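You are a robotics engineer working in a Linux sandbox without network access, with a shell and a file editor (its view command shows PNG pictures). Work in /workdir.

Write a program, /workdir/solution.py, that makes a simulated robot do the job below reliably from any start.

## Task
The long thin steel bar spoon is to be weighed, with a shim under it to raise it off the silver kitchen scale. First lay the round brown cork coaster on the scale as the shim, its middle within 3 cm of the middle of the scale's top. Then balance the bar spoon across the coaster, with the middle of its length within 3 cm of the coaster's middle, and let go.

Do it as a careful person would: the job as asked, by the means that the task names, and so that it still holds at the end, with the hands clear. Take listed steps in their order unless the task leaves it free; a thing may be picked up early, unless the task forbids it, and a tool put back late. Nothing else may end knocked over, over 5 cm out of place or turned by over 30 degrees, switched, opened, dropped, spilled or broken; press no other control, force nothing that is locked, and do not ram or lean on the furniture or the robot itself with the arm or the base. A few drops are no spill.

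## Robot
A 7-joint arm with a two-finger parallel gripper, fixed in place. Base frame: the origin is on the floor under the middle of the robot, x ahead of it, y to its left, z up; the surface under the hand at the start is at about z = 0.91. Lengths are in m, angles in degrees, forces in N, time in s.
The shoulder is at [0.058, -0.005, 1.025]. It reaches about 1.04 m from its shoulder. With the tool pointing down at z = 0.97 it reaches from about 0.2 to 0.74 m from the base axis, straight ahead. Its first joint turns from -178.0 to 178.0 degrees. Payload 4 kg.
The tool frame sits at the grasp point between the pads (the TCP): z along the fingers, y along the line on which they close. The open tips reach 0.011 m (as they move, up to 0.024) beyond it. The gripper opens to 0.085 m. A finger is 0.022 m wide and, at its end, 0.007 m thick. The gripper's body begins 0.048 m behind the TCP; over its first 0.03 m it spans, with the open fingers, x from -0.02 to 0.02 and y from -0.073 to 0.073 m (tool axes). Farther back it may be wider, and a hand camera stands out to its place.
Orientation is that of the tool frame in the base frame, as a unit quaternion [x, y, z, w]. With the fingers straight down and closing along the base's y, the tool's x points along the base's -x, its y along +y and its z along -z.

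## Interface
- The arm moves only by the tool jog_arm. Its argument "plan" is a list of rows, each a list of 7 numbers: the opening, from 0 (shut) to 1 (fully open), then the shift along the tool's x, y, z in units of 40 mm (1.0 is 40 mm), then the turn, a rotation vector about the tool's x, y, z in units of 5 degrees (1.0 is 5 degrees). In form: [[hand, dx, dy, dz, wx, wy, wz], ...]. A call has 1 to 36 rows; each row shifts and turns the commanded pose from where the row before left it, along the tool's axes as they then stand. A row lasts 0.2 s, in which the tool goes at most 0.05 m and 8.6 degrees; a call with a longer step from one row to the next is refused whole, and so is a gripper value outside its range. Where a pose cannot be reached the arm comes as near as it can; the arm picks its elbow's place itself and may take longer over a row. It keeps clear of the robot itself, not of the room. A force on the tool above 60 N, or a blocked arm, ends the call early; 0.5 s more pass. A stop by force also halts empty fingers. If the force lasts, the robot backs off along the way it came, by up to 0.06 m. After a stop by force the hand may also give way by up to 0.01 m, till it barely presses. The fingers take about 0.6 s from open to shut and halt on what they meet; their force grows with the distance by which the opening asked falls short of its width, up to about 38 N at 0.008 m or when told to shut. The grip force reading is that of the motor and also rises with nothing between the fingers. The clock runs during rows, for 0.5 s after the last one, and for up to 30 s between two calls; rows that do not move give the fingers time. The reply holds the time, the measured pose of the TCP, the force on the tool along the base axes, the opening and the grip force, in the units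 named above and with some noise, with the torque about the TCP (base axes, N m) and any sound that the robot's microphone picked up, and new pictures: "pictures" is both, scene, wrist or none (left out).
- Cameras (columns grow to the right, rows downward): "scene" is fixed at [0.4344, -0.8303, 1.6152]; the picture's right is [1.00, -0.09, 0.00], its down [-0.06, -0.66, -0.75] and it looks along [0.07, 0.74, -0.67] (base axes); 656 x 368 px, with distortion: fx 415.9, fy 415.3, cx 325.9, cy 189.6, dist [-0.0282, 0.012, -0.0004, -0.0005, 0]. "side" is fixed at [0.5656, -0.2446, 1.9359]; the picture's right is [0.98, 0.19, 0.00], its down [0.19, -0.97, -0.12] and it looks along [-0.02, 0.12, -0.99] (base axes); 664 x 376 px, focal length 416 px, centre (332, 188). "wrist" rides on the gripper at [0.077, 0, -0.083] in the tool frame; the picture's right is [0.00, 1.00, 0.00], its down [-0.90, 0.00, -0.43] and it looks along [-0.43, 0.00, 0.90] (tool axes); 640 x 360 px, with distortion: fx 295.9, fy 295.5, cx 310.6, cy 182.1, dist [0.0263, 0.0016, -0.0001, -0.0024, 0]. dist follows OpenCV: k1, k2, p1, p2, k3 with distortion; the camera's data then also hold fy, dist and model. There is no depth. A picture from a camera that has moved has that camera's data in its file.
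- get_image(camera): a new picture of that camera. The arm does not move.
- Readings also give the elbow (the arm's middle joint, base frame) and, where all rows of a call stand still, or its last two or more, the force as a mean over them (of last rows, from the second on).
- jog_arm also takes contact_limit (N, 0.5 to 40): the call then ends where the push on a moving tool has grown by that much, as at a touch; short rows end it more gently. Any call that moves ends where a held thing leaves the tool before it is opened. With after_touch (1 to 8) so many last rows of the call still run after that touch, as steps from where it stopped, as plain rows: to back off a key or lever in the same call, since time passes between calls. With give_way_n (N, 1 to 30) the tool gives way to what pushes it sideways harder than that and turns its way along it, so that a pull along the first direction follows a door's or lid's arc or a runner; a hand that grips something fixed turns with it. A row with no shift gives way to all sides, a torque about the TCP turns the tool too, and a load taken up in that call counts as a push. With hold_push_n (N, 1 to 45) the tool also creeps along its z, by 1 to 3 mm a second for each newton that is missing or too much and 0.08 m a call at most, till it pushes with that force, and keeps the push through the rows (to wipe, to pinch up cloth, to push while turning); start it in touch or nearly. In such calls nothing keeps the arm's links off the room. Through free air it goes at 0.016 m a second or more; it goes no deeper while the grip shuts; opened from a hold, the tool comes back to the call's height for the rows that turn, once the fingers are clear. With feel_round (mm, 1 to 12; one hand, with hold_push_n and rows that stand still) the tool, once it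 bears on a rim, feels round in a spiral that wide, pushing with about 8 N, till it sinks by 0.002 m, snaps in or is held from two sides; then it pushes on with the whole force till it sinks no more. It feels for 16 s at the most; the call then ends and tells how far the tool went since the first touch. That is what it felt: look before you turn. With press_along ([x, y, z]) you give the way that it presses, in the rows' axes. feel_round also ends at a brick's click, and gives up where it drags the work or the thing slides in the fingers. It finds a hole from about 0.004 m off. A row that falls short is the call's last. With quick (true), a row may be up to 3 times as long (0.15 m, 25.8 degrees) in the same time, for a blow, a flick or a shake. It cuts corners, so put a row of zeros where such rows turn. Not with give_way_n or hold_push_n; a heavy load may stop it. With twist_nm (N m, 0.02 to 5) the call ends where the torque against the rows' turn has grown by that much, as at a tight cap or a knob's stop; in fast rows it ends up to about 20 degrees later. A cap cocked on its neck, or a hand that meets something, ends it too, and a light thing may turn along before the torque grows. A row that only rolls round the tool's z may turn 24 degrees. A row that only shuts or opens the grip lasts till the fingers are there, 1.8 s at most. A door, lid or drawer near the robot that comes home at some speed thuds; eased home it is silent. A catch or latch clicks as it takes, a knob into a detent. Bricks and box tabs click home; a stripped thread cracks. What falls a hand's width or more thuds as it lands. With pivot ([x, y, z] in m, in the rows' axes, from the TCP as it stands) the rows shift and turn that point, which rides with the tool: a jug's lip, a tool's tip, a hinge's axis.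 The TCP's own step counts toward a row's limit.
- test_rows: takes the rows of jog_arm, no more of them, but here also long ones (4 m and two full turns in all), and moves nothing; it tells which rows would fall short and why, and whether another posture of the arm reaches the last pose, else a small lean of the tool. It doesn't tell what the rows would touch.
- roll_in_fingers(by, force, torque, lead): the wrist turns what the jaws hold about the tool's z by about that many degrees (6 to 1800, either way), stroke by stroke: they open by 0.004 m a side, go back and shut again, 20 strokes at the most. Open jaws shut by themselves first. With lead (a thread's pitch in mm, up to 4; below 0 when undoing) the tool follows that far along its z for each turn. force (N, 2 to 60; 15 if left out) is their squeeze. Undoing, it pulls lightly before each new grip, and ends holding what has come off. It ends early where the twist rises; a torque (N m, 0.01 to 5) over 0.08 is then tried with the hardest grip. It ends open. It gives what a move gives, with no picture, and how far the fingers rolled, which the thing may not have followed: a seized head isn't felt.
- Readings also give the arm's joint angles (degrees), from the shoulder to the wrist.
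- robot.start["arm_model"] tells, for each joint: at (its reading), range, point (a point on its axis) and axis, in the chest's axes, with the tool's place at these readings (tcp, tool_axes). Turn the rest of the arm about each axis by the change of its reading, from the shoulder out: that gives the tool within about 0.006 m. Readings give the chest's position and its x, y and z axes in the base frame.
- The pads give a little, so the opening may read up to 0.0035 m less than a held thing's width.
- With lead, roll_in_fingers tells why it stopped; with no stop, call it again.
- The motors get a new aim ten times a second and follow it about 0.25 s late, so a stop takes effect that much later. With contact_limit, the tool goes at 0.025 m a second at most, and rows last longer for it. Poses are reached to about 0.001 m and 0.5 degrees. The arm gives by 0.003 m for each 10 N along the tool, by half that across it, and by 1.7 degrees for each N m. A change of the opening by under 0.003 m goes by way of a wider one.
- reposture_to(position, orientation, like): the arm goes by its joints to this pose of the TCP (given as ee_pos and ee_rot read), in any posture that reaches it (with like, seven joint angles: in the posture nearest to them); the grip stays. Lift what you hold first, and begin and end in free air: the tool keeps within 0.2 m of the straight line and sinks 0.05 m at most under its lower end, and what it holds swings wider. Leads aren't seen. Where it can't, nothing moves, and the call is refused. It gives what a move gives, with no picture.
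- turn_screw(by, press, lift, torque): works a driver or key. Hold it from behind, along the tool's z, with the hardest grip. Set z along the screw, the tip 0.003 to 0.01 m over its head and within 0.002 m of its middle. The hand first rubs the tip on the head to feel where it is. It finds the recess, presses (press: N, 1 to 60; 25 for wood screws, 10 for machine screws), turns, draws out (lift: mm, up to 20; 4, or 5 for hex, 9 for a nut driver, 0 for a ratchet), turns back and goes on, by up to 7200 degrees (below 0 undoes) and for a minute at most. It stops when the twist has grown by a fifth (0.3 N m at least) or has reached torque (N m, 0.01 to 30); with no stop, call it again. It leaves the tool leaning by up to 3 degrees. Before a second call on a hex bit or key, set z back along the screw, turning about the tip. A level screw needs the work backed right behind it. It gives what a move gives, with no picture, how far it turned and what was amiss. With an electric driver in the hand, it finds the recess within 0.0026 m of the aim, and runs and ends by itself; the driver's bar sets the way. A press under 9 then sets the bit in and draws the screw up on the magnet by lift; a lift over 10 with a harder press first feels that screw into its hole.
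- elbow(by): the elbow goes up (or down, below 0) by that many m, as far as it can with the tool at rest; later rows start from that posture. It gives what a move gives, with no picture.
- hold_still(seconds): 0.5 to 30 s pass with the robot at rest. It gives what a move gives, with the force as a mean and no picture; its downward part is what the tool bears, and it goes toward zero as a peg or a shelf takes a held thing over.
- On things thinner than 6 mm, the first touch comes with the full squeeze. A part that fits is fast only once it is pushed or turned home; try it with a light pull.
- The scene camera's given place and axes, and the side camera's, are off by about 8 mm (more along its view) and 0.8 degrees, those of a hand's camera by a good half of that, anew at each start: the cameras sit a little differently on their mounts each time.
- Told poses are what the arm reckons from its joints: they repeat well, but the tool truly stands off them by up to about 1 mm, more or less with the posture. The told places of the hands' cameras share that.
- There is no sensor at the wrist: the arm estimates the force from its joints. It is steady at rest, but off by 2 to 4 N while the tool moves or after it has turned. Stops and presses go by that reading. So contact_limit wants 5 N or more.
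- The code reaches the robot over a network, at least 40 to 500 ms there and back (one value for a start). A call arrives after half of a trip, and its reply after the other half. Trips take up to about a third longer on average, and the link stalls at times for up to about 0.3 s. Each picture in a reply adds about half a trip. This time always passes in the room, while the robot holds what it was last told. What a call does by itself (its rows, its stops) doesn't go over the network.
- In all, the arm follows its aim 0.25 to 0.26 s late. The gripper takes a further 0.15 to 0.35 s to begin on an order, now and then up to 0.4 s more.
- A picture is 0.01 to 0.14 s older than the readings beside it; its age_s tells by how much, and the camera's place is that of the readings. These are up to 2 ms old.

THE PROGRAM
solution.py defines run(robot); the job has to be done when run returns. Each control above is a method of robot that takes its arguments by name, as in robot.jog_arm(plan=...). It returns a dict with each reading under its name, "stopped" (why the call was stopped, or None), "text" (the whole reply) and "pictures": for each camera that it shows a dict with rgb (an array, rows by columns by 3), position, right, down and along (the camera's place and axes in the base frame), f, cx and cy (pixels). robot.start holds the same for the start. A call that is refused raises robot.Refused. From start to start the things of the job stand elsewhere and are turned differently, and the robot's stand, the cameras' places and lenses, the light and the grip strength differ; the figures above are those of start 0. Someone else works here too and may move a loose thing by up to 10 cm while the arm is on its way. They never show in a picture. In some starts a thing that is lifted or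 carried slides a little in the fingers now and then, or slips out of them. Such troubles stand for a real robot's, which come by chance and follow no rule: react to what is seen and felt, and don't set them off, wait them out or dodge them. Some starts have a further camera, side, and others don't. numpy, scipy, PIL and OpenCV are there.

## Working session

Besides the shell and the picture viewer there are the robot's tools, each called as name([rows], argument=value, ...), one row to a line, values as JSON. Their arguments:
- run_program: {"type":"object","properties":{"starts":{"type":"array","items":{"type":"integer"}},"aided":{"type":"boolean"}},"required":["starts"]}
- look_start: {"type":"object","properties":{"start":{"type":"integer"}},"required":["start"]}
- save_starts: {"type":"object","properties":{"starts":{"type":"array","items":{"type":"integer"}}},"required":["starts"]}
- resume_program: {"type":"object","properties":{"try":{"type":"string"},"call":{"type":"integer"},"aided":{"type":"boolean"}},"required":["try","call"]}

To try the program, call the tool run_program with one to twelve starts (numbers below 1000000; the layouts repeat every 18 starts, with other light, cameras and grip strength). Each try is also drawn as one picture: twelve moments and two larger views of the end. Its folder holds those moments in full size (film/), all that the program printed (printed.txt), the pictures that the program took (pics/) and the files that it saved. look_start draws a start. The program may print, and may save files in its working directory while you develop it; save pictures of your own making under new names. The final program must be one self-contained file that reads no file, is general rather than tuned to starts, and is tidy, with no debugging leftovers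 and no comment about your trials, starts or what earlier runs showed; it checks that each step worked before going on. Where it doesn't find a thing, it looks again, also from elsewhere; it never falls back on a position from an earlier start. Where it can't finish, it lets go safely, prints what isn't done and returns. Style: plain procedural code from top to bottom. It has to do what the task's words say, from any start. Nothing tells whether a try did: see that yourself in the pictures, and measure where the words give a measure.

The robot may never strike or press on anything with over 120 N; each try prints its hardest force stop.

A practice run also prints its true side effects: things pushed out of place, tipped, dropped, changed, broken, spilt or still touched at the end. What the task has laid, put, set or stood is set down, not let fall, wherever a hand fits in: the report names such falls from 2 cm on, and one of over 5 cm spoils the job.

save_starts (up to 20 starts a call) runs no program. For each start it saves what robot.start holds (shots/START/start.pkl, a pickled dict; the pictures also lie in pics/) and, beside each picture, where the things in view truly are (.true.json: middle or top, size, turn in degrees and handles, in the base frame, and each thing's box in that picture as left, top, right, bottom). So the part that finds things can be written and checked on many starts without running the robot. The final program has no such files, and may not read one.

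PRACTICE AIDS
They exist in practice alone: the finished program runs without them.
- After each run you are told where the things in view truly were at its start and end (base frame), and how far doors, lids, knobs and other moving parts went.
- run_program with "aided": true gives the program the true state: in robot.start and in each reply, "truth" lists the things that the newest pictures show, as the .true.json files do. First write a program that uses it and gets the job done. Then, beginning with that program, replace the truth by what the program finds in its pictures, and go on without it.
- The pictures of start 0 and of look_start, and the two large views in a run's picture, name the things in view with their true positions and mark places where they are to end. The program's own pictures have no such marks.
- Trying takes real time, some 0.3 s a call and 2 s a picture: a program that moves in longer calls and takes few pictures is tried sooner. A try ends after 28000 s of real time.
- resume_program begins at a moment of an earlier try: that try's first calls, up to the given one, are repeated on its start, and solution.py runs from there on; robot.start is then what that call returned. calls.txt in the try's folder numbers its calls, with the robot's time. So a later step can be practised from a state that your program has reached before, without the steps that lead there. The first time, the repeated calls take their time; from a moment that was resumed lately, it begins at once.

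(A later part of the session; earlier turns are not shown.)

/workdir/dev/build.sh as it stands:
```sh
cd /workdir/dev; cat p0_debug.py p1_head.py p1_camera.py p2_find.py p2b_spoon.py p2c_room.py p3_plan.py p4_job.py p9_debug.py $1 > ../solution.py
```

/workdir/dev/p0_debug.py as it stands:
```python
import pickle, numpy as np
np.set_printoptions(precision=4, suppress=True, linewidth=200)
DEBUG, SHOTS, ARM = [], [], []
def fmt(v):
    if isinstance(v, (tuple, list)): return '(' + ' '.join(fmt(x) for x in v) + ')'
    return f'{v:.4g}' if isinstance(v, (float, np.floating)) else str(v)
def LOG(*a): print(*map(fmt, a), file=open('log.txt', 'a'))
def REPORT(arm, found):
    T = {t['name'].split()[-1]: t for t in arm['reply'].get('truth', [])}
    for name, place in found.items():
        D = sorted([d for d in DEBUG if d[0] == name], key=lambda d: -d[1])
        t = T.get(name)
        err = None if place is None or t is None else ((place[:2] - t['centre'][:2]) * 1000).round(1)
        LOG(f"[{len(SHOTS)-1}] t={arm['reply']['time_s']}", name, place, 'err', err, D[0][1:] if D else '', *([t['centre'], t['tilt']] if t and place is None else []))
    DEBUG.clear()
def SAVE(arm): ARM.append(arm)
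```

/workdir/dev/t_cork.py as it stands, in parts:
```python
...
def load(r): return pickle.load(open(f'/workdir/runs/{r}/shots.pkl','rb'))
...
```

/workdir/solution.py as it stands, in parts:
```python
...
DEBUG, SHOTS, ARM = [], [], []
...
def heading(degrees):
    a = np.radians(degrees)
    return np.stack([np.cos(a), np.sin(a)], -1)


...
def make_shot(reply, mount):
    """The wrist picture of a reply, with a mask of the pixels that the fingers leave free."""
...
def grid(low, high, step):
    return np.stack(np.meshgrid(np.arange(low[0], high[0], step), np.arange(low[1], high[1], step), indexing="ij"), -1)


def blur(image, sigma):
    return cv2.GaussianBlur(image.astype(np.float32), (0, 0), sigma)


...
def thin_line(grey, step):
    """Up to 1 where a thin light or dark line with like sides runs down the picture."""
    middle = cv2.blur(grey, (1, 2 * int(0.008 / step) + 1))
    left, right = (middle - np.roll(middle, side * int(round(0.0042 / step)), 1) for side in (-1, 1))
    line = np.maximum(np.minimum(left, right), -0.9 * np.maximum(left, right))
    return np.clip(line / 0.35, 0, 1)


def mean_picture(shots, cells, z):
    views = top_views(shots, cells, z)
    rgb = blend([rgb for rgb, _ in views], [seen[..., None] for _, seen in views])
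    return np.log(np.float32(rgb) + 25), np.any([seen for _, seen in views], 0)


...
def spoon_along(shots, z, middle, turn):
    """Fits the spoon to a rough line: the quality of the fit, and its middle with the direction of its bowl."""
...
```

```bash
cd /workdir/dev && cat p4_job.py p9_debug.py; cat x_fault.py; cat x_f1.py | head -30; cat brief.py
```

```text
# ---------------------------------------------------------------- moving the arm

def pose_of(reply):
    return np.array(reply["ee_pos"]), Rotation.from_quat(reply["ee_rot"]).as_matrix()


def jog(arm, rows, **options):
    """Sends rows of shifts and turns; tells whether the call was stopped early."""
    arm["reply"] = arm["robot"].jog_arm(plan=[[arm["opening"], *map(float, row)] for row in rows], **options)
    if arm["reply"]["stopped"]:
        arm["aim"] = pose_of(arm["reply"])
        LOG('stopped', arm["reply"]["stopped"], arm["aim"][0], arm["reply"]["width"])
    return bool(arm["reply"]["stopped"])


def travel(arm, poses, step, **options):
    """Goes through the poses in straight lines, step m a row; tells whether it was stopped on the way."""
    rows = []
    for end in poses:
        start, arm["aim"] = arm["aim"], end
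        turn = Rotation.from_matrix(start[1].T @ end[1]).as_rotvec(degrees=True)
        count = int(max(length(end[0] - start[0]) / step, length(turn) / min(250 * step, 8))) + 1
        for axes in between(start, end, np.arange(count) / count)[1]:
            rows.append(np.append((end[0] - start[0]) @ axes / 0.04, turn / 5) / count)
    for first in range(0, len(rows), 36):
        if jog(arm, rows[first:first + 36], **options):
            return True
    if length(pose_of(arm["reply"])[0] - arm["aim"][0]) > 0.003:
        jog(arm, np.zeros((2, 6)))
    if length(pose_of(arm["reply"])[0] - arm["aim"][0]) > 0.008:
        LOG('short', arm["aim"][0], arm["reply"]["text"])
        arm["aim"] = pose_of(arm["reply"])
        raise Trouble("a pose was out of reach")
    return False


def move(arm, *poses, step=0.04):
    if travel(arm, poses, step):
        raise Trouble(f"a move was stopped: {arm['reply']['stopped']}")


def touches(arm, pose):
    """Creeps to the pose; tells whether the hand met something on the way."""
    return travel(arm, [pose], 0.004, contact_limit=6)


def set_fingers(arm, opening):
    """Opens or shuts the fingers and gives the width at which they halt."""
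    arm["opening"] = opening
    jog(arm, [np.zeros(6)])
    return arm["reply"]["width"]


def holds(arm):
    return arm["opening"] == 0 and arm["reply"]["width"] > 0.0012


def reposture(arm, pose, posture):
    """Goes by the joints to the pose, or to one higher up if the arm finds no way there."""
    for rise in (0, 0.05, 0.1):
        goal = shifted(pose, rise * UP)
        try:
            arm["reply"] = arm["robot"].reposture_to(position=goal[0].tolist(), like=posture,
                                                     orientation=Rotation.from_matrix(goal[1]).as_quat().tolist())
        except arm["robot"].Refused:
            continue
        arm["aim"] = pose_of(arm["reply"]) if arm["reply"]["stopped"] else goal
        if not arm["reply"]["stopped"]:
            return
        break
    raise Trouble("a change of posture did not work")


def survey_pose(view):
    return np.array(view[:3]), pointing_down(*view[3:])


def snap(arm):
    """A reply with a wrist picture taken at rest."""
    jog(arm, [np.zeros(6)], pictures="wrist")
    SHOTS.append(arm["reply"])
    return arm["reply"]


def look(arm):
    return make_shot(snap(arm), arm["mount"])


def look_at(arm, room, xy):
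    """A picture of this place from straight above, or from as near to that as the shelf allows."""
    x = np.clip(xy[0] - 0.035, 0.3, room["edge"][0] + 0.24)
    lean = min(25 + np.degrees(np.arctan2(xy[0] - 0.035 - x, 0.32)), 46)
    arm["opening"] = 1.0
    move(arm, (np.array([x, np.clip(xy[1], -0.42, 0.3), HIGH_Z]), pointing_down(0, lean)))
    return look(arm)


def come_down(arm, room, pose, height, skip=()):
    """Brings the empty hand from above to that height over the pose."""
    move(arm, pose_above(room, pose, hand_balls(arm["opening"] * FULL_OPEN), skip))
    move(arm, shifted(pose, 0.03 * UP), shifted(pose, height * UP), step=0.025)


def go_up(arm, room, skip=()):
    pose = arm["aim"]
    move(arm, shifted(pose, 0.03 * UP), step=0.015)
    move(arm, pose_above(room, pose, hand_balls(arm["opening"] * FULL_OPEN), skip))


def release_coaster(arm, floor):
    """Opens the dipped hand, lets the coaster down on the lower finger and draws that out from under it."""
    set_fingers(arm, 0.3)
    position, axes = arm["aim"]
    back = at_height(-heading(bearing(axes[:, 2])), 0)
    under = -tip_reach(0) * axes[2, 2] + 0.02 * abs(axes[2, 1])
    low = at_height(position[:2], floor + under + 0.003) + 0.01 * back, axes
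    if touches(arm, low):
        low = shifted(arm["aim"], 0.003 * UP)
    move(arm, low, shifted(low, 0.045 * back), step=0.005)


def leave_level(arm):
    """Draws the level hand back and up, and turns it to point down again."""
    position, axes = arm["aim"]
    if position[2] < HIGH_Z - 0.04:
        back = at_height(-heading(bearing(axes[:, 2])), 0)
        move(arm, (position + 0.03 * back + 0.002 * UP, axes), step=0.015)
        move(arm, (at_height(position[:2], HIGH_Z) + 0.03 * back, axes))
    reposture(arm, (at_height([0.42, np.clip(position[1], -0.3, -0.1)], 1.19), pointing_down(0, 14)), DOWN_POSTURE)


def let_go(arm, room):
    """Sets down what the hand holds and takes the hand up, from wherever it is."""
    is_level = arm["aim"][1][2, 2] > -0.7
    if holds(arm):
        touches(arm, shifted(arm["aim"], (COUNTER_Z - arm["aim"][0][2]) * UP))
        if is_level:
            release_coaster(arm, COUNTER_Z)
        else:
            set_fingers(arm, SPOON_OPENING)
    if is_level:
        leave_level(arm)
    elif arm["aim"][0][2] < HIGH_Z - 0.02:
        go_up(arm, room, ["spoon", "scale"])


# ---------------------------------------------------------------- the job

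def survey(arm, room):
    """Looks over the whole counter, each time from somewhat other places, and notes where everything is."""
    reposture(arm, survey_pose(SURVEY[0]), DOWN_POSTURE)
    arm["opening"] = 1.0
    aside = np.array(SURVEY_SHIFTS[arm["surveys"] % len(SURVEY_SHIFTS)])
    arm["surveys"] += 1
    replies = []
    for view in SURVEY:
        move(arm, shifted(survey_pose(view), aside))
        replies.append(snap(arm))
    if not arm["mount"].any():
        arm["mount"] = fit_mount([make_shot(reply, arm["mount"]) for reply in replies])
    shots = [make_shot(reply, arm["mount"]) for reply in replies]
    for name in ("edge", "scale", "coaster", "spoon"):
        place = find(room, name, shots, WORK_AREA)
        REPORT(arm, {name: place})
        if place is None and name not in room:
            raise Trouble(f"the {name} was not found")
        if place is not None:
            room[name] = place
    room.setdefault("spoon's own place", room["spoon"])
    posts = [(find_glass(shots, room["edge"]), GLASS_R, GLASS_H), (find_fruit(shots, room["edge"]), FRUIT_R, FRUIT_H)]
    room["posts"] = [post for post in posts if post[0] is not None]
    room["fittings"] = map_fittings(shots, room["edge"], room["coaster"], room["scale"])
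    LOG('posts', [p[0] for p in room["posts"]])


def find(room, name, shots, area):
    if name == "edge":
        return find_edge(shots)
    if name == "scale":
        return find_scale(shots, area)
    return find_coaster(shots, room, area) if name == "coaster" else find_spoon(shots, room, area)


def seek(arm, room, name, shot=None):
    """Finds a thing anew near where it was: in the given picture, else with new ones from above and from aside."""
    last, shots = room[name][:2], []
    for aside in [None] * (shot is not None) + [(0, 0), (-0.05, 0.07), (0.04, -0.08)]:
        shots.append(shot if aside is None else look_at(arm, room, last + aside))
        place = find(room, name, shots, around(last, 0.27))
        REPORT(arm, {name: place})
        if place is not None:
            room[name] = place
            return shots[-1]
    raise Trouble(f"the {name} is not where it was")


def still_there(room, name, seen):
    """Whether a close look bears out a thing's place. A place found again from above after a doubt is believed."""
    known = room[name][:2]
    if seen is not None and length(seen[:2] - known) < 0.008:
        return True
    doubted, room["doubts"][name] = room["doubts"].get(name), known
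    LOG('DOUBT', name, seen, known, doubted)
    return doubted is not None and length(doubted - known) < 0.005


def slide_coaster(arm, room, goal, floor, width=FULL_OPEN):
    """Draws the coaster straight to the goal between the two finger tips, if it still lies where it was seen."""
    start = room["coaster"]
    skip = ["scale"] if scale_distance(room["scale"], goal) < 0 else []
    back, lean = bearing(start - goal), pull_costs(room, start[None], goal[None], floor, width, skip)[1][0]
    first, last = (cradle_pose(xy, floor, back, lean, width) for xy in (start + 0.015 * heading(back), goal))
    LOG('slide', start, goal, back, lean, clearance(room, between(first, last, np.linspace(0, 1, 12)), hand_balls(width), skip).min())
    arm["opening"] = width / FULL_OPEN
    come_down(arm, room, first, 0.015, skip)
    if not touches(arm, first):
        seen = find_coaster([look(arm)], room, around(start, 0.1), least_in_view=0.15)
        REPORT(arm, {"coaster": seen})
        if still_there(room, "coaster", seen):
            move(arm, last, step=0.01)
            move(arm, shifted(last, at_height(0.006 * heading(back), 0)))
            room["coaster"] = goal
    go_up(arm, room, skip)


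def pinch_coaster(arm, room, yaw):
    """Takes the coaster by the part that overhangs the edge; gives its middle in the tool's frame."""
    pinch = pinch_pose(room, room["coaster"], yaw)
    ready = shifted(pinch, -0.06 * pinch[1][:, 2])
    reposture(arm, shifted(ready, 0.17 * UP), LEVEL_POSTURE)
    arm["opening"] = 0.35
    move(arm, ready, step=0.025)
    touches(arm, pinch)
    if length(arm["aim"][0] - pinch[0]) > 0.004 or not 0.002 < set_fingers(arm, 0) < 0.009:
        set_fingers(arm, 0.35)
        move(arm, ready, step=0.01)
        raise Trouble("the pinch missed the coaster")
    return (at_height(room["coaster"], COUNTER_Z + COASTER_H / 2) - arm["aim"][0]) @ pinch[1]


def lay_coaster(arm, room):
    """Carries the coaster low from the edge to the scale and lets it down; if the scale has gone, on the counter."""
    yaw = plan_pinch(room, room["coaster"])[1]
    LOG('pinch', plan_pinch(room, room["coaster"]), room["coaster"], room["edge"])
    held = pinch_coaster(arm, room, yaw)
    inboard = room["coaster"] + [0.035, 0]
    lifted = set_down_pose(inboard, SCALE_Z + 0.012, yaw, held)
    move(arm, shifted(arm["aim"], 0.025 * UP), step=0.01)
    move(arm, lifted, step=0.015)
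    goal, floor, last_yaw = room["scale"][:2], SCALE_Z, plan_set_down(room, held)
    move(arm, set_down_pose(goal, floor + 0.012, last_yaw, held), step=0.025)
    seen, in_view, on_edge = snap_outline([look(arm)], scale_outline(), room["scale"], SCALE_Z, (0.009, 0.005, 0.004))
    LOG('scale_from_hand', seen, room["scale"], in_view, on_edge, arm["reply"]["width"])
    if not still_there(room, "scale", seen if in_view > 0.08 and on_edge > 0.6 else None):
        goal, floor, last_yaw = inboard, COUNTER_Z, yaw
        move(arm, lifted, step=0.025)
    touches(arm, set_down_pose(goal, floor, last_yaw, held))
    release_coaster(arm, floor)
    room["coaster"] = goal
    leave_level(arm)
    if floor < SCALE_Z:
        seek(arm, room, "scale")


def carry_spoon(arm, room, goal, balls):
    """Takes the held spoon low over the counter to just above the goal pose."""
    over, start = (shifted(pose, (CARRY_Z - pose[0][2]) * UP) for pose in (goal, arm["aim"]))
    via = plan_carry(room, start, over, balls)
    LOG('carry', via[0], bearing(via[1][:, 0]), bearing(goal[1][:, 0]))
    move(arm, start, step=0.012)
    move(arm, via, over, step=0.022)


def lay_spoon(arm, room, on_coaster):
    """Takes the spoon by the middle of its shaft and lays it across the coaster, or else back in its own place."""
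    yaw, lean, offset = plan_grasp(room)
    grasp, balls = grasp_pose(room["spoon"], yaw, lean, offset), with_spoon(lean, offset)
    LOG('grasp', yaw, lean, offset)
    arm["opening"] = SPOON_OPENING
    come_down(arm, room, grasp, 0.015, ["spoon", "scale"])
    if not touches(arm, shifted(grasp, -0.035 * UP)):
        raise Trouble("the fingers met no floor beside the spoon")
    move(arm, shifted(arm["aim"], 0.0008 * UP))
    if not 0.0012 < set_fingers(arm, 0) < 0.008:
        set_fingers(arm, SPOON_OPENING)
        return go_up(arm, room, ["spoon", "scale"])
    if on_coaster:
        goal = np.array([*room["coaster"], room["scale"][2], SCALE_Z + COASTER_H + SHAFT_H])
        lay = plan_lay(room, goal, yaw, lean, offset)
        carry_spoon(arm, room, lay, balls)
        seen = find_coaster([look(arm)], room, around(room["coaster"], 0.12), least_in_view=0.3)
        REPORT(arm, {"coaster": seen})
        on_coaster = still_there(room, "coaster", seen)
    if not on_coaster:
        goal = room["spoon's own place"]
        lay = plan_lay(room, goal, yaw, lean, offset)
        carry_spoon(arm, room, lay, balls)
    touches(arm, shifted(lay, -0.008 * UP))
    move(arm, shifted(arm["aim"], 0.0005 * UP))
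    LOG('release', arm["reply"]["width"], arm["aim"][0] - lay[0])
    set_fingers(arm, SPOON_OPENING)
    room["spoon"] = np.array([*goal[:2], bearing(lay[1][:, 0]), goal[3]])
    go_up(arm, room, ["spoon", "scale"])


def next_step(arm, room):
    """Looks at how things stand and takes one step toward the goal; tells whether the job is done."""
    room["not done"] = "the coaster is not seen on the middle of the scale, so the spoon is not balanced there either"
    shot = seek(arm, room, "coaster")
    if length(room["coaster"] - room["scale"][:2]) < 0.25:
        seek(arm, room, "scale", shot)
    coaster, scale = room["coaster"], room["scale"]
    centred = length(coaster - scale[:2]) < (MOST_OFFSET if is_raised(room["spoon"]) else GOOD_OFFSET)
    if centred:
        room["not done"] = "the spoon is not seen balanced across the coaster"
    if centred or is_raised(room["spoon"]):
        seek(arm, room, "spoon", shot if length(room["spoon"][:2] - coaster) < 0.05 else None)
    rim = scale_distance(scale, coaster)
    if centred and length(room["spoon"][:2] - coaster) < MOST_OFFSET:
        return True
    if centred or is_raised(room["spoon"]):
        lay_spoon(arm, room, on_coaster=centred)
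    elif rim < -0.005:
        slide_coaster(arm, room, scale[:2], SCALE_Z)
    elif rim < COASTER_R - 0.006:
        way = coaster + np.outer(np.linspace(0, 1, 100), scale[:2] - coaster)
        slide_coaster(arm, room, way[np.argmax(scale_distance(scale, way) < -0.022)], COUNTER_Z, width=0.04)
    elif coaster[0] - edge_x(room["edge"], coaster[1]) < EDGE_SEAT + 0.006 and plan_pinch(room, coaster)[0] < 0.6:
        lay_coaster(arm, room)
    else:
        slide_coaster(arm, room, plan_pull(room), COUNTER_Z)
    return False


def run(robot):
    arm = {"robot": robot, "reply": robot.start, "aim": pose_of(robot.start), "opening": 1.0,
           "mount": np.zeros(6), "surveys": 0}
    room = {"doubts": {}, "not done": "neither the coaster nor the spoon has been laid"}
    SAVE(arm)
    for _ in range(10):
        try:
            survey(arm, room)
            for _ in range(10):
                if next_step(arm, room):
                    print("Done: the coaster lies on the middle of the scale, with the spoon balanced across it.")
                    return
        except (Trouble, robot.Refused) as trouble:
            print(f"A step did not work: {trouble}")
            LOG('TROUBLE', trouble)
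            try:
                let_go(arm, room)
            except (Trouble, robot.Refused) as trouble:
                print(f"The hand did not get clear: {trouble}")
    print(f"Not done: {room['not done']}.")
_run = run
def run(robot):
    try: _run(robot)
    finally: pickle.dump(dict(shots=SHOTS, mount=ARM[0]['mount']), open('shots.pkl', 'wb'))
FAULTS = @@
ST = {}
_survey, _move, _lay_spoon, _still = survey, move, lay_spoon, still_there
def survey(arm, room):
    _survey(arm, room)
    if 'fault' not in ST:
        ST['room'] = room
        key = min(FAULTS, key=lambda k: length(room['scale'][:2] - k)); ST['fault'] = list(FAULTS[key]); LOG('FAULT plan', ST['fault'])
def move(arm, *poses, step=0.04):
    f = ST.get('fault') and ST['fault'][0]
    if f and holds(arm) and f[0] in ('dropc', 'drops'):
        level = arm['aim'][1][2, 2] > -0.7
        if level == (f[0] == 'dropc') and step > 0.02:
            if len(poses) == 2: _move(arm, poses[0], step=step)
            P, A = between(arm['aim'], poses[-1], np.linspace(0, 1, 60))
            c = P + (0.045 * A[:, :, 2] if level else 0)
            k = np.argmax(scale_distance(ST['room']['scale'], c[:, :2]) < f[1])
            _move(arm, (P[k], A[k]), step=step); ST['fault'].pop(0)
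            set_fingers(arm, 0.25)
            if level: _move(arm, shifted(arm['aim'], -0.025 * A[k][:, 2]), step=0.04)
            set_fingers(arm, 0); LOG('FAULT dropped', P[k], arm['reply']['width'])
            raise Trouble('injected slip')
    _move(arm, *poses, step=step)
def lay_spoon(arm, room, on_coaster):
    f = ST['fault'] and ST['fault'][0]
    if f and f[0] == 'offs':
        ST['fault'].pop(0); room['spoon'] = room['spoon'] + [*(f[1] * heading(room['spoon'][2])), 0, 0]; LOG('FAULT off', f)
    _lay_spoon(arm, room, on_coaster)
    if f and f[0] == 'shove':
        ST['fault'].pop(0); LOG('FAULT shove')
        global MOST_OFFSET
        goal = room['coaster'] + 0.035 * heading(room['spoon'][2] + 180)
        slide_coaster(arm, room, goal, SCALE_Z)
def still_there(room, name, seen):
    f = ST['fault'] and ST['fault'][0]
    if f and f[0] == 'doubt' and holds(ARM[0]) and name == 'coaster':
        ST['fault'].pop(0); seen = None
    return _still(room, name, seen)
FAULTS = {(0.555, -0.36): [('dropc', 0.03), ('drops', 0.0)], (0.545, -0.301): [('dropc', 0.015), ('offs', -0.07)], (0.592, -0.338): [('dropc', 0.0), ('offs', 0.04)], (0.574, -0.314): [('dropc', 0.04), ('drops', 0.07)], (0.479, -0.256): [('dropc', -0.02), ('doubt',), ('shove',)], (0.632, -0.119): [('dropc', 0.07), ('drops', -0.04)]}
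ST = {}
_survey, _move, _lay_spoon, _still = survey, move, lay_spoon, still_there
def survey(arm, room):
    _survey(arm, room)
    if 'fault' not in ST:
        ST['room'] = room
        key = min(FAULTS, key=lambda k: length(room['scale'][:2] - k)); ST['fault'] = list(FAULTS[key]); LOG('FAULT plan', ST['fault'])
def move(arm, *poses, step=0.04):
    f = ST.get('fault') and ST['fault'][0]
    if f and holds(arm) and f[0] in ('dropc', 'drops'):
        level = arm['aim'][1][2, 2] > -0.7
        if level == (f[0] == 'dropc') and step > 0.02:
            if len(poses) == 2: _move(arm, poses[0], step=step)
            P, A = between(arm['aim'], poses[-1], np.linspace(0, 1, 60))
            c = P + (0.045 * A[:, :, 2] if level else 0)
            k = np.argmax(scale_distance(ST['room']['scale'], c[:, :2]) < f[1])
            _move(arm, (P[k], A[k]), step=step); ST['fault'].pop(0)
            set_fingers(arm, 0.25)
            if level: _move(arm, shifted(arm['aim'], -0.025 * A[k][:, 2]), step=0.04)
            set_fingers(arm, 0); LOG('FAULT dropped', P[k], arm['reply']['width'])
            raise Trouble('injected slip')
    _move(arm, *poses, step=step)
def lay_spoon(arm, room, on_coaster):
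    f = ST['fault'] and ST['fault'][0]
    if f and f[0] == 'offs':
        ST['fault'].pop(0); room['spoon'] = room['spoon'] + [*(f[1] * heading(room['spoon'][2])), 0, 0]; LOG('FAULT off', f)
    _lay_spoon(arm, room, on_coaster)
    if f and f[0] == 'shove':
        ST['fault'].pop(0); LOG('FAULT shove')
import sys,glob,re
# prints only the unusual lines of the logs of a batch
for f in sorted(glob.glob(f'/workdir/runs/{sys.argv[1]}_start*/log.txt'),key=lambda f:int(re.search(r'start(\d+)',f).group(1))):
    L=open(f).read().splitlines(); out=[]; prev=''
    for l in L:
        m=re.search(r'err \[\s*(\S+)\s+(\S+)\s*\]',l)
        if l.startswith('['):
            if ' None err' in l or (m and max(abs(float(m.group(1))),abs(float(m.group(2))))>4): out.append(l[:135])
        elif l.startswith('stopped'):
            if 'as was asked' not in l: out.append(l[:230])
            elif not (prev.startswith('grasp') or prev.startswith('[') or prev.startswith('carry')): out.append('touch '+l[-45:]+' after '+prev[:20])
        elif l.startswith(('TROUBLE','DOUBT','short','FAULT')): out.append(l[:200])
        prev=l
    print('==',f.split('/')[3],' '.join(l.split()[0][0] for l in L if l.startswith(('slide','pinch','grasp'))))
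    for o in out[:int(sys.argv[2]) if len(sys.argv)>2 else 12]: print('  ',o)
```

```bash
cd /workdir/dev && sh build.sh x_f1.py && python -c "import ast;ast.parse(open('/workdir/solution.py').read())" && cat t_sp2.py spdata.py shotmont.py
```

```text
exec(open('/workdir/solution.py').read())
import spdata,sys,data,time
def show(tag,f,true,t0):
    D=sorted([d for d in DEBUG if d[0]=='spoon'],key=lambda d:-d[1]); DEBUG.clear()
    good=[d for d in D if length(d[2][:2]-true[:2])<0.012 and abs(d[3]-true[2])<0.007]; bad=[d for d in D if length(d[2][:2]-true[:2])>0.05]
    print(fmt(tag),round(true[2],3),None if f is None else ((f[:2]-true[:2])*1000).round(0),fmt(good[0][1:2]+good[0][4:]) if good else '-','| false',fmt(bad[0][1:2]+bad[0][4:]) if bad else '-',round(time.time()-t0),flush=True)
if 's' in sys.argv[1]:
  mounts=pickle.load(open('mounts.pkl','rb'))
  for n,reps in data.surveys9():
    L=data.layout(n); shots=[make_shot(r,mounts[n]) for r in reps[:9]]
    room=dict(edge=np.array([L['edge'],0]),scale=np.array([*L['scale'],L['scale_yaw']]),coaster=L['coaster'])
    t0=time.time(); show(n,find_spoon(shots,room,WORK_AREA),np.array([*L['spoon'],0.914]),t0)
else:
  for tag,sh,room,t in spdata.singles(sys.argv[2],make_shot):
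    true=np.array(t['centre']); t0=time.time()
    show(tag,find_spoon([sh],room,around(true[:2],0.27)),true,t0)
import pickle,glob,numpy as np
import data
def singles(pat,make_shot):
    for f in sorted(glob.glob(f'/workdir/runs/{pat}_start*/shots.pkl')):
        D=pickle.load(open(f,'rb')); n=int(f.split('start')[1].split('/')[0]); L=data.layout(n)
        log=open(f.replace('shots.pkl','log.txt')).read().splitlines()
        ks=[int(l[1:l.index(']')]) for l in log if l.startswith('[') and ' spoon ' in l]
        surv=[int(l[1:l.index(']')]) for l in log if l.startswith('[') and ' edge ' in l]
        sc=co=None; seen=[]
        for k,rep in enumerate(D['shots']):
            T={t['name'].split()[-1]:t for t in rep.get('truth',[])}
            sc=T.get('scale',sc); co=T.get('coaster',co)
            if k not in ks or k in surv or 'spoon' not in T: continue
            if any(np.linalg.norm(np.array(rep['ee_pos'])-p)<0.01 and np.allclose(c,T['spoon']['centre']) for p,c in seen): continue
            seen.append((np.array(rep['ee_pos']),T['spoon']['centre']))
            room=dict(edge=np.array([L['edge'],0]),scale=np.array([*sc['centre'][:2],sc['yaw']] if sc else [*L['scale'],L['scale_yaw']]))
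            room['coaster']=np.array(co['centre'][:2])
            yield (n,k),make_shot(rep,D['mount']),room,T['spoon']
import sys,pickle,cv2,numpy as np
# shotmont.py out cols scale run:idx ...
out=sys.argv[1]; cols=int(sys.argv[2]); sc=float(sys.argv[3])
ims=[]; cache={}
for a in sys.argv[4:]:
    r,i=a.split(':')
    if r not in cache: cache[r]=pickle.load(open(f'/workdir/runs/{r}/shots.pkl','rb'))
    for k in i.split(','):
        im=np.ascontiguousarray(np.asarray(cache[r]['shots'][int(k)]['pictures']['wrist']['rgb'])[...,::-1]).astype(np.uint8)
        cv2.putText(im,f'{r}:{k}',(4,16),0,0.5,(0,255,0),1); ims.append(im)
h=max(i.shape[0] for i in ims); w=max(i.shape[1] for i in ims)
rows=(len(ims)+cols-1)//cols
M=np.zeros((rows*h,cols*w,3),np.uint8)
for k,i in enumerate(ims): M[k//cols*h:k//cols*h+i.shape[0],k%cols*w:k%cols*w+i.shape[1]]=i
cv2.imwrite(out,cv2.resize(M,None,fx=sc,fy=sc,interpolation=cv2.INTER_AREA if sc<1 else cv2.INTER_CUBIC))
```

run_program(starts=[0,3], aided=true)

```text
start 0: the program ran to its end; ended at 721 s after 327 calls; force stops 0; side effects: none; picture: runs/021_start0/film.png
truly, at the start (base frame, m): coaster middle [0.481, -0.051, 0.913], turned -88.0 degrees; kitchen scale middle [0.555, -0.36, 0.919], turned 101.0 degrees; bar spoon middle [0.73, 0.097, 0.914], turned 0.0 degrees; kitchen scale tare button middle [0.628, -0.289, 0.929], slid to -0.0 (shut 0.0, open 0.002)
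truly, at the end (base frame, m): coaster middle [0.553, -0.358, 0.931], turned -102.0 degrees; kitchen scale middle [0.555, -0.36, 0.919], turned 101.0 degrees; bar spoon middle [0.563, -0.271, 0.93], turned -44.0 degrees; kitchen scale tare button middle [0.628, -0.289, 0.929], slid to -0.0 (shut 0.0, open 0.002); pineapple middle [0.85, -0.33, 1.045], turned -90.0 degrees; tall glass middle [0.77, -0.003, 0.985], turned -90.0 degrees
truly, parts that move: kitchen scale tare button slides from 0 (shut) to 2 (open) mm: -0 at the start, -0 to -0 on the way, -0 at the end; tap spout turns from 0 (shut) to 60 (open) degrees: 0 at the start, 0 to 0 on the way, 0 at the end; tap lever turns from 0 (shut) to 40 (open) degrees: 0 at the start, 0 to 0 on the way, 0 at the end; top back bar drawer slides from 0 (shut) to 475 (open) mm: 0 at the start, 0 to 0 on the way, 0 at the end
A step did not work: injected slip
A step did not work: injected slip
A step did not work: the spoon is not where it was
A step did not work: the spoon is not where it was
A step did not work: the spoon is not where it was
A step did not work: the spoon is not where it was
A step did not work: the spoon is not where it was
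A step did not work: the spoon is not where it was
A step did not work: the spoon is not where it was
A step did not work: the spoon is not where it was
Not done: the spoon is not seen balanced across the coaster.

start 3: the program ran to its end; ended at 285 s after 127 calls; force stops 0; side effects: none; picture: runs/021_start3/film.png
truly, at the start (base frame, m): coaster middle [0.657, -0.016, 0.913], turned -72.0 degrees; kitchen scale middle [0.592, -0.338, 0.919], turned 61.0 degrees; bar spoon middle [0.789, 0.075, 0.914], turned 0.0 degrees
truly, at the end (base frame, m): coaster middle [0.592, -0.338, 0.931], turned -89.0 degrees; kitchen scale middle [0.592, -0.338, 0.919], turned 61.0 degrees; bar spoon middle [0.591, -0.339, 0.936], turned 41.0 degrees; kitchen scale tare button middle [0.694, -0.332, 0.929], slid to -0.0 (shut 0.0, open 0.002); tall glass middle [0.82, -0.149, 0.985], turned -90.0 degrees; pineapple middle [0.9, -0.33, 1.045], turned -90.0 degrees; top back bar drawer middle [0.675, -0.193, 0.787], slid to 0.0 (shut 0.0, open 0.475)
truly, parts that move: tap spout turns from 0 (shut) to 60 (open) degrees: 0 at the start, 0 to 0 on the way, 0 at the end; kitchen scale tare button slides from 0 (shut) to 2 (open) mm: -0 at the start, -0 to -0 on the way, -0 at the end; top back bar drawer slides from 0 (shut) to 475 (open) mm: 0 at the start, 0 to 0 on the way, 0 at the end; second back bar drawer slides from 0 (shut) to 475 (open) mm: 0 at the start, 0 to 0 on the way, 0 at the end; tap lever turns from 0 (shut) to 40 (open) degrees: 0 at the start, 0 to 0 on the way, 0 at the end
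A step did not work: injected slip
Done: the coaster lies on the middle of the scale, with the spoon balanced across it.
```

```bash
cd /workdir/dev && cut -c1-190 ../runs/021_start0/log.txt | sed -n 1,200p | grep -v "^\[.*\(edge\|scale\|coaster\)" | head -70
```

```text
[8] t=30.3 spoon [ 0.729   0.098  -0.1042  0.913 ] err [-1.  1.] (0.44 [ 0.729  0.098 -0.104] 0.913 0.94 0.25 0.52)
posts ([ 0.7662 -0.001 ] [ 0.8332 -0.325 ])
FAULT plan ((dropc 0.03) (drops 0))
slide [ 0.4802 -0.0499] [ 0.3927 -0.06  ] 6.562 0 0.09612
pinch (0 40) [ 0.3928 -0.0585] [ 0.3782 -0.0003]
FAULT dropped [ 0.4803 -0.2651  1.0036] 0
TROUBLE injected slip
[20] t=133.5 spoon [ 0.731   0.0972 -0.1042  0.913 ] err [1.  0.2] (0.59 [ 0.731  0.097 -0.104] 0.913 0.94 0.23 0.7)
posts ([ 0.7692 -0.004 ] [ 0.8132 -0.32  ])
slide [ 0.5034 -0.259 ] [ 0.5247 -0.3015] 116.7 0 0.08119
slide [ 0.5257 -0.2942] [ 0.5539 -0.3596] 113.4 0 0.03279
[26] t=186.8 spoon [ 0.73    0.0972 -0.1042  0.913 ] err [-0.   0.2] (0.47 [ 0.73   0.097 -0.104] 0.913 0.89 0.25 0.6)
grasp -0.1042 6 0
stopped stopped in row 7: the force on the tool changed by as much as was asked; the commanded pose now lies on the row's line, as far along as the tool got [0.7279 0.0971 0.9344] 0.0196
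carry [0.5582 0.1    0.981 ] -0.345 -55
FAULT dropped [ 0.5523 -0.2782  0.981 ] 0
TROUBLE injected slip
[35] t=231.7 spoon [  0.5538  -0.28   312.9583   0.931 ] err [-1.2 -1. ] (0.25 [  0.554  -0.28  312.958] 0.931 0.6 0.11 0.46)
posts ([ 0.7697 -0.004 ] [ 0.8337 -0.325 ])
[37] t=255.8 spoon [  0.5568  -0.2799 314.9376   0.931 ] err [ 1.8 -0.9] (0.13 [  0.557  -0.28  314.938] 0.931 0.52 0.04 0.26)
grasp -45.06 6 0
stopped stopped in row 7: the force on the tool changed by as much as was asked; the commanded pose now lies on the row's line, as far along as the tool got [ 0.5552 -0.2783  0.9525] 0.0192
stopped stopped in row 1: the held thing left the tool; the commanded pose is now the measured one [ 0.5552 -0.2787  0.956 ] 0
[39] t=274.9 spoon None err None (0.09 [  0.553  -0.263 314.625] 0.931 0.49 0.02 0.19) (0.563 -0.271 0.93) 91
[40] t=280.1 spoon None err None (0.13 [  0.558  -0.267 313.979] 0.921 0.48 0.19 0.31) (0.563 -0.271 0.93) 91
[41] t=285.7 spoon None err None (0.12 [  0.546  -0.253 317.042] 0.913 0.68 0.13 0.19) (0.563 -0.271 0.93) 91
TROUBLE the spoon is not where it was
[50] t=313.8 spoon None err None (0.09 [  0.552  -0.26  314.958] 0.929 0.56 0.09 0.17) (0.563 -0.271 0.93) 91
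posts ([ 0.7661 -0.001 ] [ 0.8331 -0.325 ])
[52] t=337.3 spoon None err None (0.08 [  0.553  -0.263 314.938] 0.931 0.47 0.11 0.18) (0.563 -0.271 0.93) 91
[53] t=342.3 spoon None err None (0.13 [  0.557  -0.267 313.979] 0.921 0.48 0.17 0.3) (0.563 -0.271 0.93) 91
[54] t=347.9 spoon None err None (0.14 [  0.546  -0.253 317.167] 0.913 0.69 0.09 0.21) (0.563 -0.271 0.93) 91
TROUBLE the spoon is not where it was
[63] t=375.7 spoon None err None (0.08 [  0.556  -0.265 316.   ] 0.921 0.6 0.12 0.14) (0.563 -0.271 0.93) 91
posts ([ 0.7692 -0.004 ] [ 0.8082 -0.315 ])
[65] t=399.2 spoon None err None (0.08 [  0.553  -0.263 314.938] 0.931 0.51 0.09 0.16) (0.563 -0.271 0.93) 91
[66] t=404.4 spoon None err None (0.11 [  0.558  -0.268 313.875] 0.921 0.46 0.19 0.29) (0.563 -0.271 0.93) 91
[67] t=409.9 spoon None err None (0.12 [  0.546  -0.253 317.042] 0.913 0.68 0.14 0.18) (0.563 -0.271 0.93) 91
TROUBLE the spoon is not where it was
[76] t=439.2 spoon None err None (0.09 [  0.539  -0.246 135.896] 0.929 0.56 0.17 0.18) (0.563 -0.271 0.93) 91
posts ([ 0.7727 -0.004 ] [ 0.8337 -0.325 ])
[78] t=463.3 spoon None err None (0.08 [  0.552  -0.263 314.729] 0.931 0.49 0.03 0.17) (0.563 -0.271 0.93) 91
[79] t=468.6 spoon None err None (0.12 [  0.557  -0.267 313.875] 0.921 0.47 0.19 0.31) (0.563 -0.271 0.93) 91
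[80] t=475.9 spoon None err None (0.11 [  0.546  -0.253 317.062] 0.913 0.67 0.12 0.18) (0.563 -0.271 0.93) 91
TROUBLE the spoon is not where it was
[89] t=502.0 spoon None err None (0.09 [  0.546  -0.255 316.521] 0.921 0.53 0.12 0.19) (0.563 -0.271 0.93) 91
posts ([ 0.7665 -0.001 ] [ 0.8335 -0.325 ])
[91] t=526.6 spoon None err None (0.08 [  0.553  -0.263 314.938] 0.931 0.49 0.07 0.18) (0.563 -0.271 0.93) 91
[92] t=531.7 spoon None err None (0.12 [  0.558  -0.268 314.083] 0.913 0.48 0.18 0.29) (0.563 -0.271 0.93) 91
[93] t=537.1 spoon None err None (0.12 [  0.545  -0.253 317.187] 0.913 0.66 0.07 0.19) (0.563 -0.271 0.93) 91
TROUBLE the spoon is not where it was
[102] t=565.0 spoon None err None (0.08 [  0.559  -0.267 316.   ] 0.921 0.59 0.16 0.14) (0.563 -0.271 0.93) 91
posts ([ 0.7692 -0.004 ] [ 0.8132 -0.32  ])
[104] t=590.4 spoon None err None (0.08 [  0.553  -0.264 314.938] 0.931 0.48 0.09 0.19) (0.563 -0.271 0.93) 91
[105] t=595.4 spoon None err None (0.13 [  0.558  -0.268 314.083] 0.913 0.48 0.15 0.31) (0.563 -0.271 0.93) 91
[106] t=602.3 spoon None err None (0.11 [  0.546  -0.253 317.042] 0.913 0.67 0.13 0.17) (0.563 -0.271 0.93) 91
TROUBLE the spoon is not where it was
[115] t=628.3 spoon None err None (0.1 [  0.539  -0.247 135.25 ] 0.929 0.57 0.12 0.19) (0.563 -0.271 0.93) 91
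posts ([ 0.7697 -0.004 ] [ 0.8337 -0.325 ])
[117] t=650.6 spoon None err None (0.09 [  0.552  -0.263 314.729] 0.931 0.48 0.03 0.19) (0.563 -0.271 0.93) 91
[118] t=655.5 spoon None err None (0.13 [  0.558  -0.268 314.188] 0.913 0.52 0.14 0.29) (0.563 -0.271 0.93) 91
[119] t=661.0 spoon None err None (0.11 [  0.547  -0.254 316.958] 0.913 0.68 0.12 0.17) (0.563 -0.271 0.93) 91
TROUBLE the spoon is not where it was
[128] t=686.8 spoon None err None (0.09 [  0.45   -0.164 136.313] 0.921 0.45 0.1 0.21) (0.563 -0.271 0.93) 91
posts ([ 0.766 -0.001] [ 0.833 -0.325])
[130] t=710.5 spoon None err None (0.08 [  0.553  -0.264 314.729] 0.931 0.49 0.04 0.17) (0.563 -0.271 0.93) 91
[131] t=715.5 spoon None err None (0.12 [  0.543  -0.252 316.104] 0.929 0.72 0.51 0.23) (0.563 -0.271 0.93) 91
[132] t=721.3 spoon None err None (0.11 [  0.544  -0.252 316.188] 0.929 0.62 0.33 0.22) (0.563 -0.271 0.93) 91
TROUBLE the spoon is not where it was
```

```bash
cd /workdir/dev && python shotmont.py m.png 2 1.2 021_start0:37,39,40,41
```

```text
(no output)
```

View /workdir/dev/m.png

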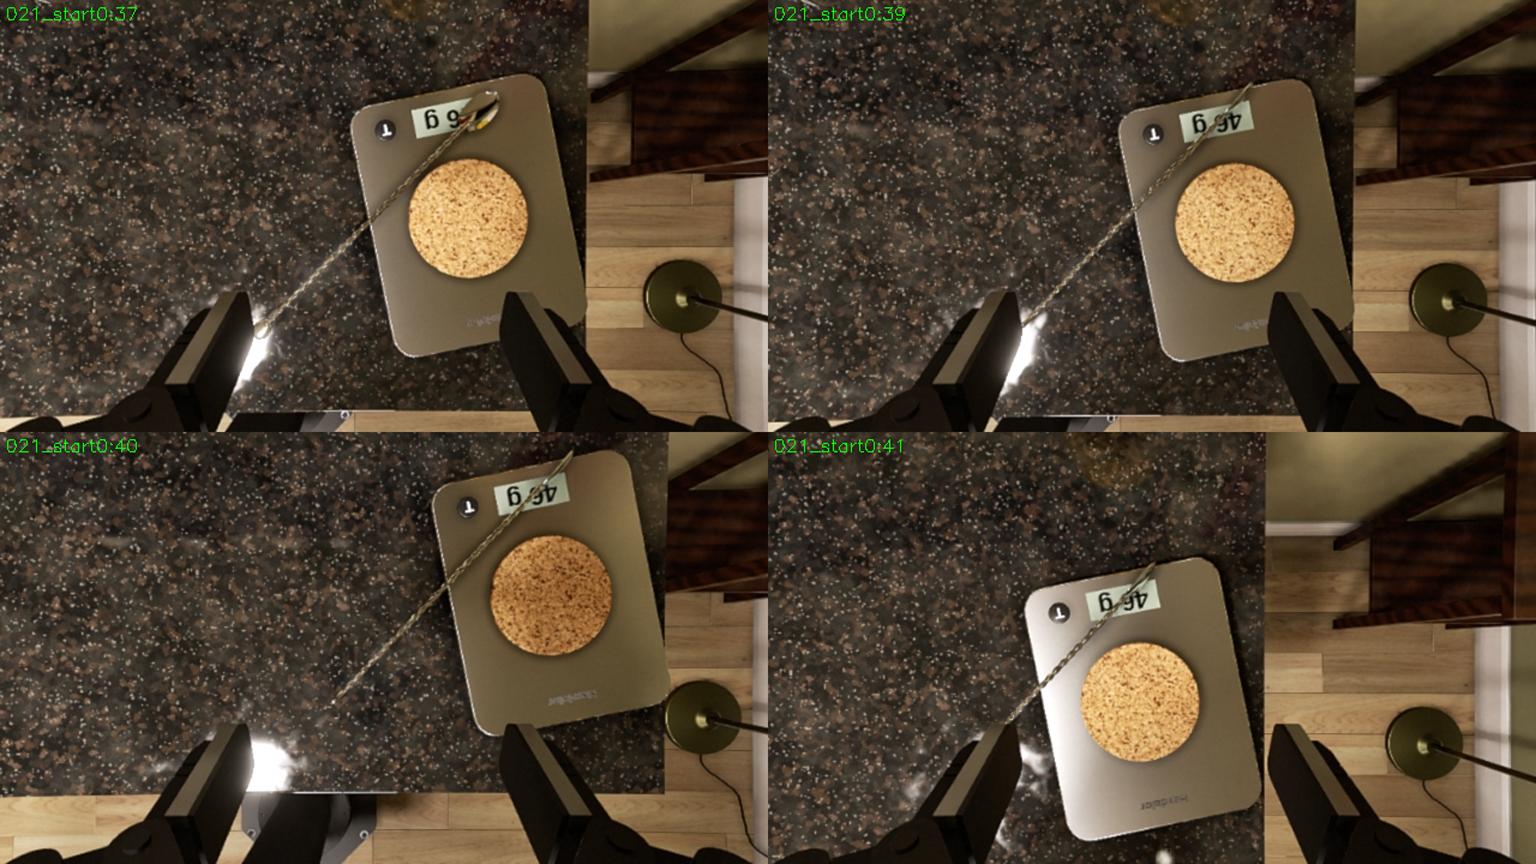

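```bash
cd /workdir/dev && sh build.sh && cat > t_side.py <<'EOF'
exec(open('/workdir/solution.py').read())
D=pickle.load(open('/workdir/runs/021_start0/shots.pkl','rb'))
ims=[]
for ks in ([37],[39],[40],[41],[39,40],[39,40,41],[52],[53],[54],[65],list(range(42,51))):
    shots=[make_shot(D['shots'][k],D['mount']) for k in ks]
    t=[t for t in D['shots'][ks[0]]['truth'] if 'spoon' in t['name']] or [t0]; t0=t=t[0]
    q,f=spoon_along(shots,0.931,np.array(t['centre'][:2]),t['yaw'])
    mid=f[:2]+((np.array(t['centre'][:2])-f[:2])@heading(f[2]))*heading(f[2]); turn=f[2] if abs((f[2]-t['yaw']+180)%360-180)<90 else f[2]+180
    local=grid((-0.24,-0.016),(0.2405,0.0165),0.001)
    pic,seen=mean_picture(shots,mid+local@np.array([heading(turn),heading(turn+90)]),0.931)
    line=thin_line(blur(pic.mean(-1),0.8),0.001)*seen
    a=np.clip((np.exp(pic)-25)*1.5,0,255).transpose(1,0,2); b=np.repeat((line.T*255)[...,None],3,2)
    im=np.vstack([a,b[10:23]]); im[:3,[240-145,240,240+145]]=(255,0,0); ims.append(im)
    print(ks,round(q,2),f,t['centre'],DEBUG[-1][4:])
cv2.imwrite('m.png',cv2.resize(np.vstack(ims)[...,::-1].astype(np.uint8),None,fx=2.6,fy=2.2,interpolation=cv2.INTER_CUBIC))
EOF
python t_side.py
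```

```text
[37] 0.13 [  0.5567  -0.2801 -45.2083] [0.555, -0.279, 0.93] (np.float64(0.52), np.float64(0.04), np.float64(0.26))
[39] 0.06 [  0.5429  -0.2515 -44.    ] [0.563, -0.271, 0.93] (np.float64(0.52), np.float64(0.39), np.float64(0.16))
[40] 0.12 [  0.5364  -0.2453 136.    ] [0.563, -0.271, 0.93] (np.float64(0.78), np.float64(0.35), np.float64(0.18))
[41] 0.05 [  0.5932  -0.3002 -44.    ] [0.563, -0.271, 0.93] (np.float64(0.4), np.float64(0.02), np.float64(0.12))
[39, 40] 0.12 [  0.5429  -0.2515 -44.    ] [0.563, -0.271, 0.93] (np.float64(0.7), np.float64(0.46), np.float64(0.22))
[39, 40, 41] 0.1 [  0.5436  -0.2522 -44.    ] [0.563, -0.271, 0.93] (np.float64(0.65), np.float64(0.4), np.float64(0.21))
[52] 0.06 [  0.5416  -0.25   -43.2708] [0.563, -0.271, 0.93] (np.float64(0.55), np.float64(0.48), np.float64(0.17))
[53] 0.12 [  0.5414  -0.2502 -44.    ] [0.563, -0.271, 0.93] (np.float64(0.83), np.float64(0.64), np.float64(0.21))
[54] 0.05 [  0.5932  -0.3002 -44.    ] [0.563, -0.271, 0.93] (np.float64(0.42), np.float64(0.04), np.float64(0.11))
[65] 0.06 [  0.5429  -0.2515 -44.    ] [0.563, -0.271, 0.93] (np.float64(0.56), np.float64(0.48), np.float64(0.17))
[42, 43, 44, 45, 46, 47, 48, 49, 50] 0.07 [  0.5396  -0.2478 134.5416] [0.563, -0.271, 0.93] (np.float64(0.5), np.float64(0.05), np.float64(0.14))
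```

View /workdir/dev/m.png

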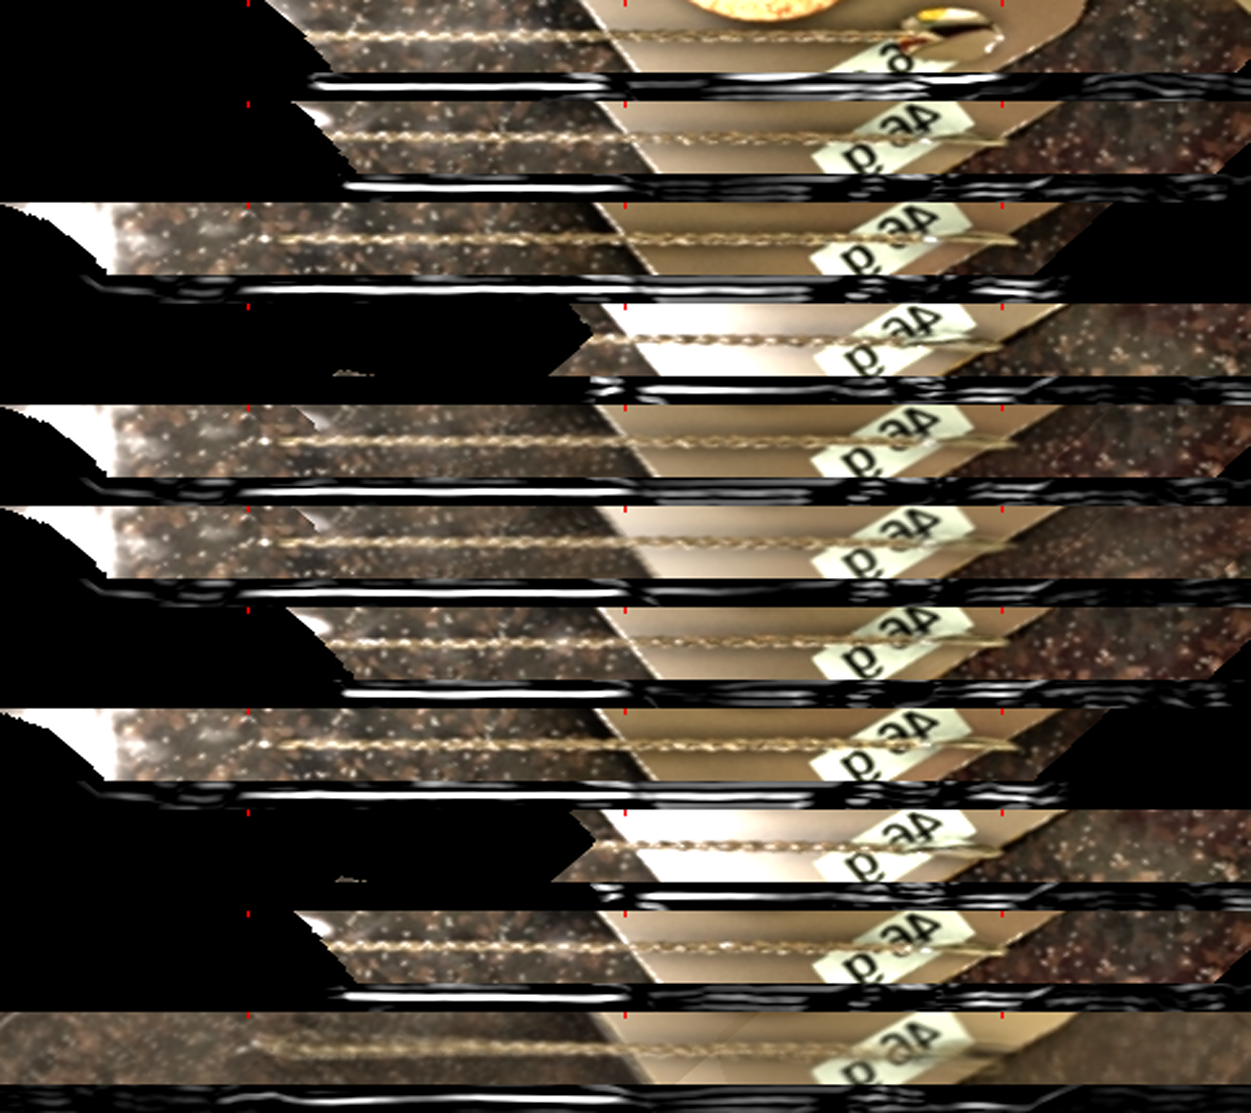

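```bash
cd /workdir/dev && cp p2b_spoon.py p2b_spoon_v2.py && cat > t_side2.py <<'EOF'
exec(open('/workdir/solution.py').read())
def thin2(grey, step):
    middle = cv2.blur(grey, (1, 2 * int(0.008 / step) + 1))
    left, right = (middle - np.roll(middle, side * int(round(0.0042 / step)), 1) for side in (-1, 1))
    line = np.maximum(np.minimum(left, right), -0.9 * np.maximum(left, right))
    n = 2 * int(0.004 / step) + 1
    ripple = np.log(cv2.blur(np.abs(grey - cv2.blur(grey, (1, n))), (1, 2 * int(0.008 / step) + 1)) + 0.008)
    twist = ripple - np.maximum(*(np.roll(ripple, side * int(round(0.0042 / step)), 1) for side in (-1, 1)))
    return np.clip(line / 0.35, 0, 1), np.clip(twist / 1.0, 0, 1)
ims=[]
for run,kss in (('021_start0',([37],[39],[40],[41],[39,40,41],[54],list(range(42,51)))),('020_start3',([32],[34])),('021_start3',([-1],))):
  D=pickle.load(open(f'/workdir/runs/{run}/shots.pkl','rb'))
  for ks in kss:
    shots=[make_shot(D['shots'][k],D['mount']) for k in ks]
    t=[t for t in D['shots'][ks[0]]['truth'] if 'spoon' in t['name']] or [t0]; t0=t=t[0]; z=t['centre'][2]
    q,f=spoon_along(shots,z,np.array(t['centre'][:2]),t['yaw'])
    mid=f[:2]+((np.array(t['centre'][:2])-f[:2])@heading(f[2]))*heading(f[2]); turn=f[2] if abs((f[2]-t['yaw']+180)%360-180)<90 else f[2]+180
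    local=grid((-0.24,-0.016),(0.2405,0.0165),0.001)
    pic,seen=mean_picture(shots,mid+local@np.array([heading(turn),heading(turn+90)]),z)
    l,tw=thin2(blur(pic.mean(-1),0.8),0.001)
    a=np.clip((np.exp(pic)-25)*1.5,0,255).transpose(1,0,2); b=np.stack([l.T,tw.T,0*l.T],-1)*255*seen.T[...,None]
    im=np.vstack([a,b[8:25]]); im[:3,[240-145,240,240+145]]=(255,0,0); ims.append(im)
cv2.imwrite('m.png',cv2.resize(np.vstack(ims)[...,::-1].astype(np.uint8),None,fx=2.4,fy=2,interpolation=cv2.INTER_CUBIC))
EOF
python t_side2.py
```

```text
(no output)
```

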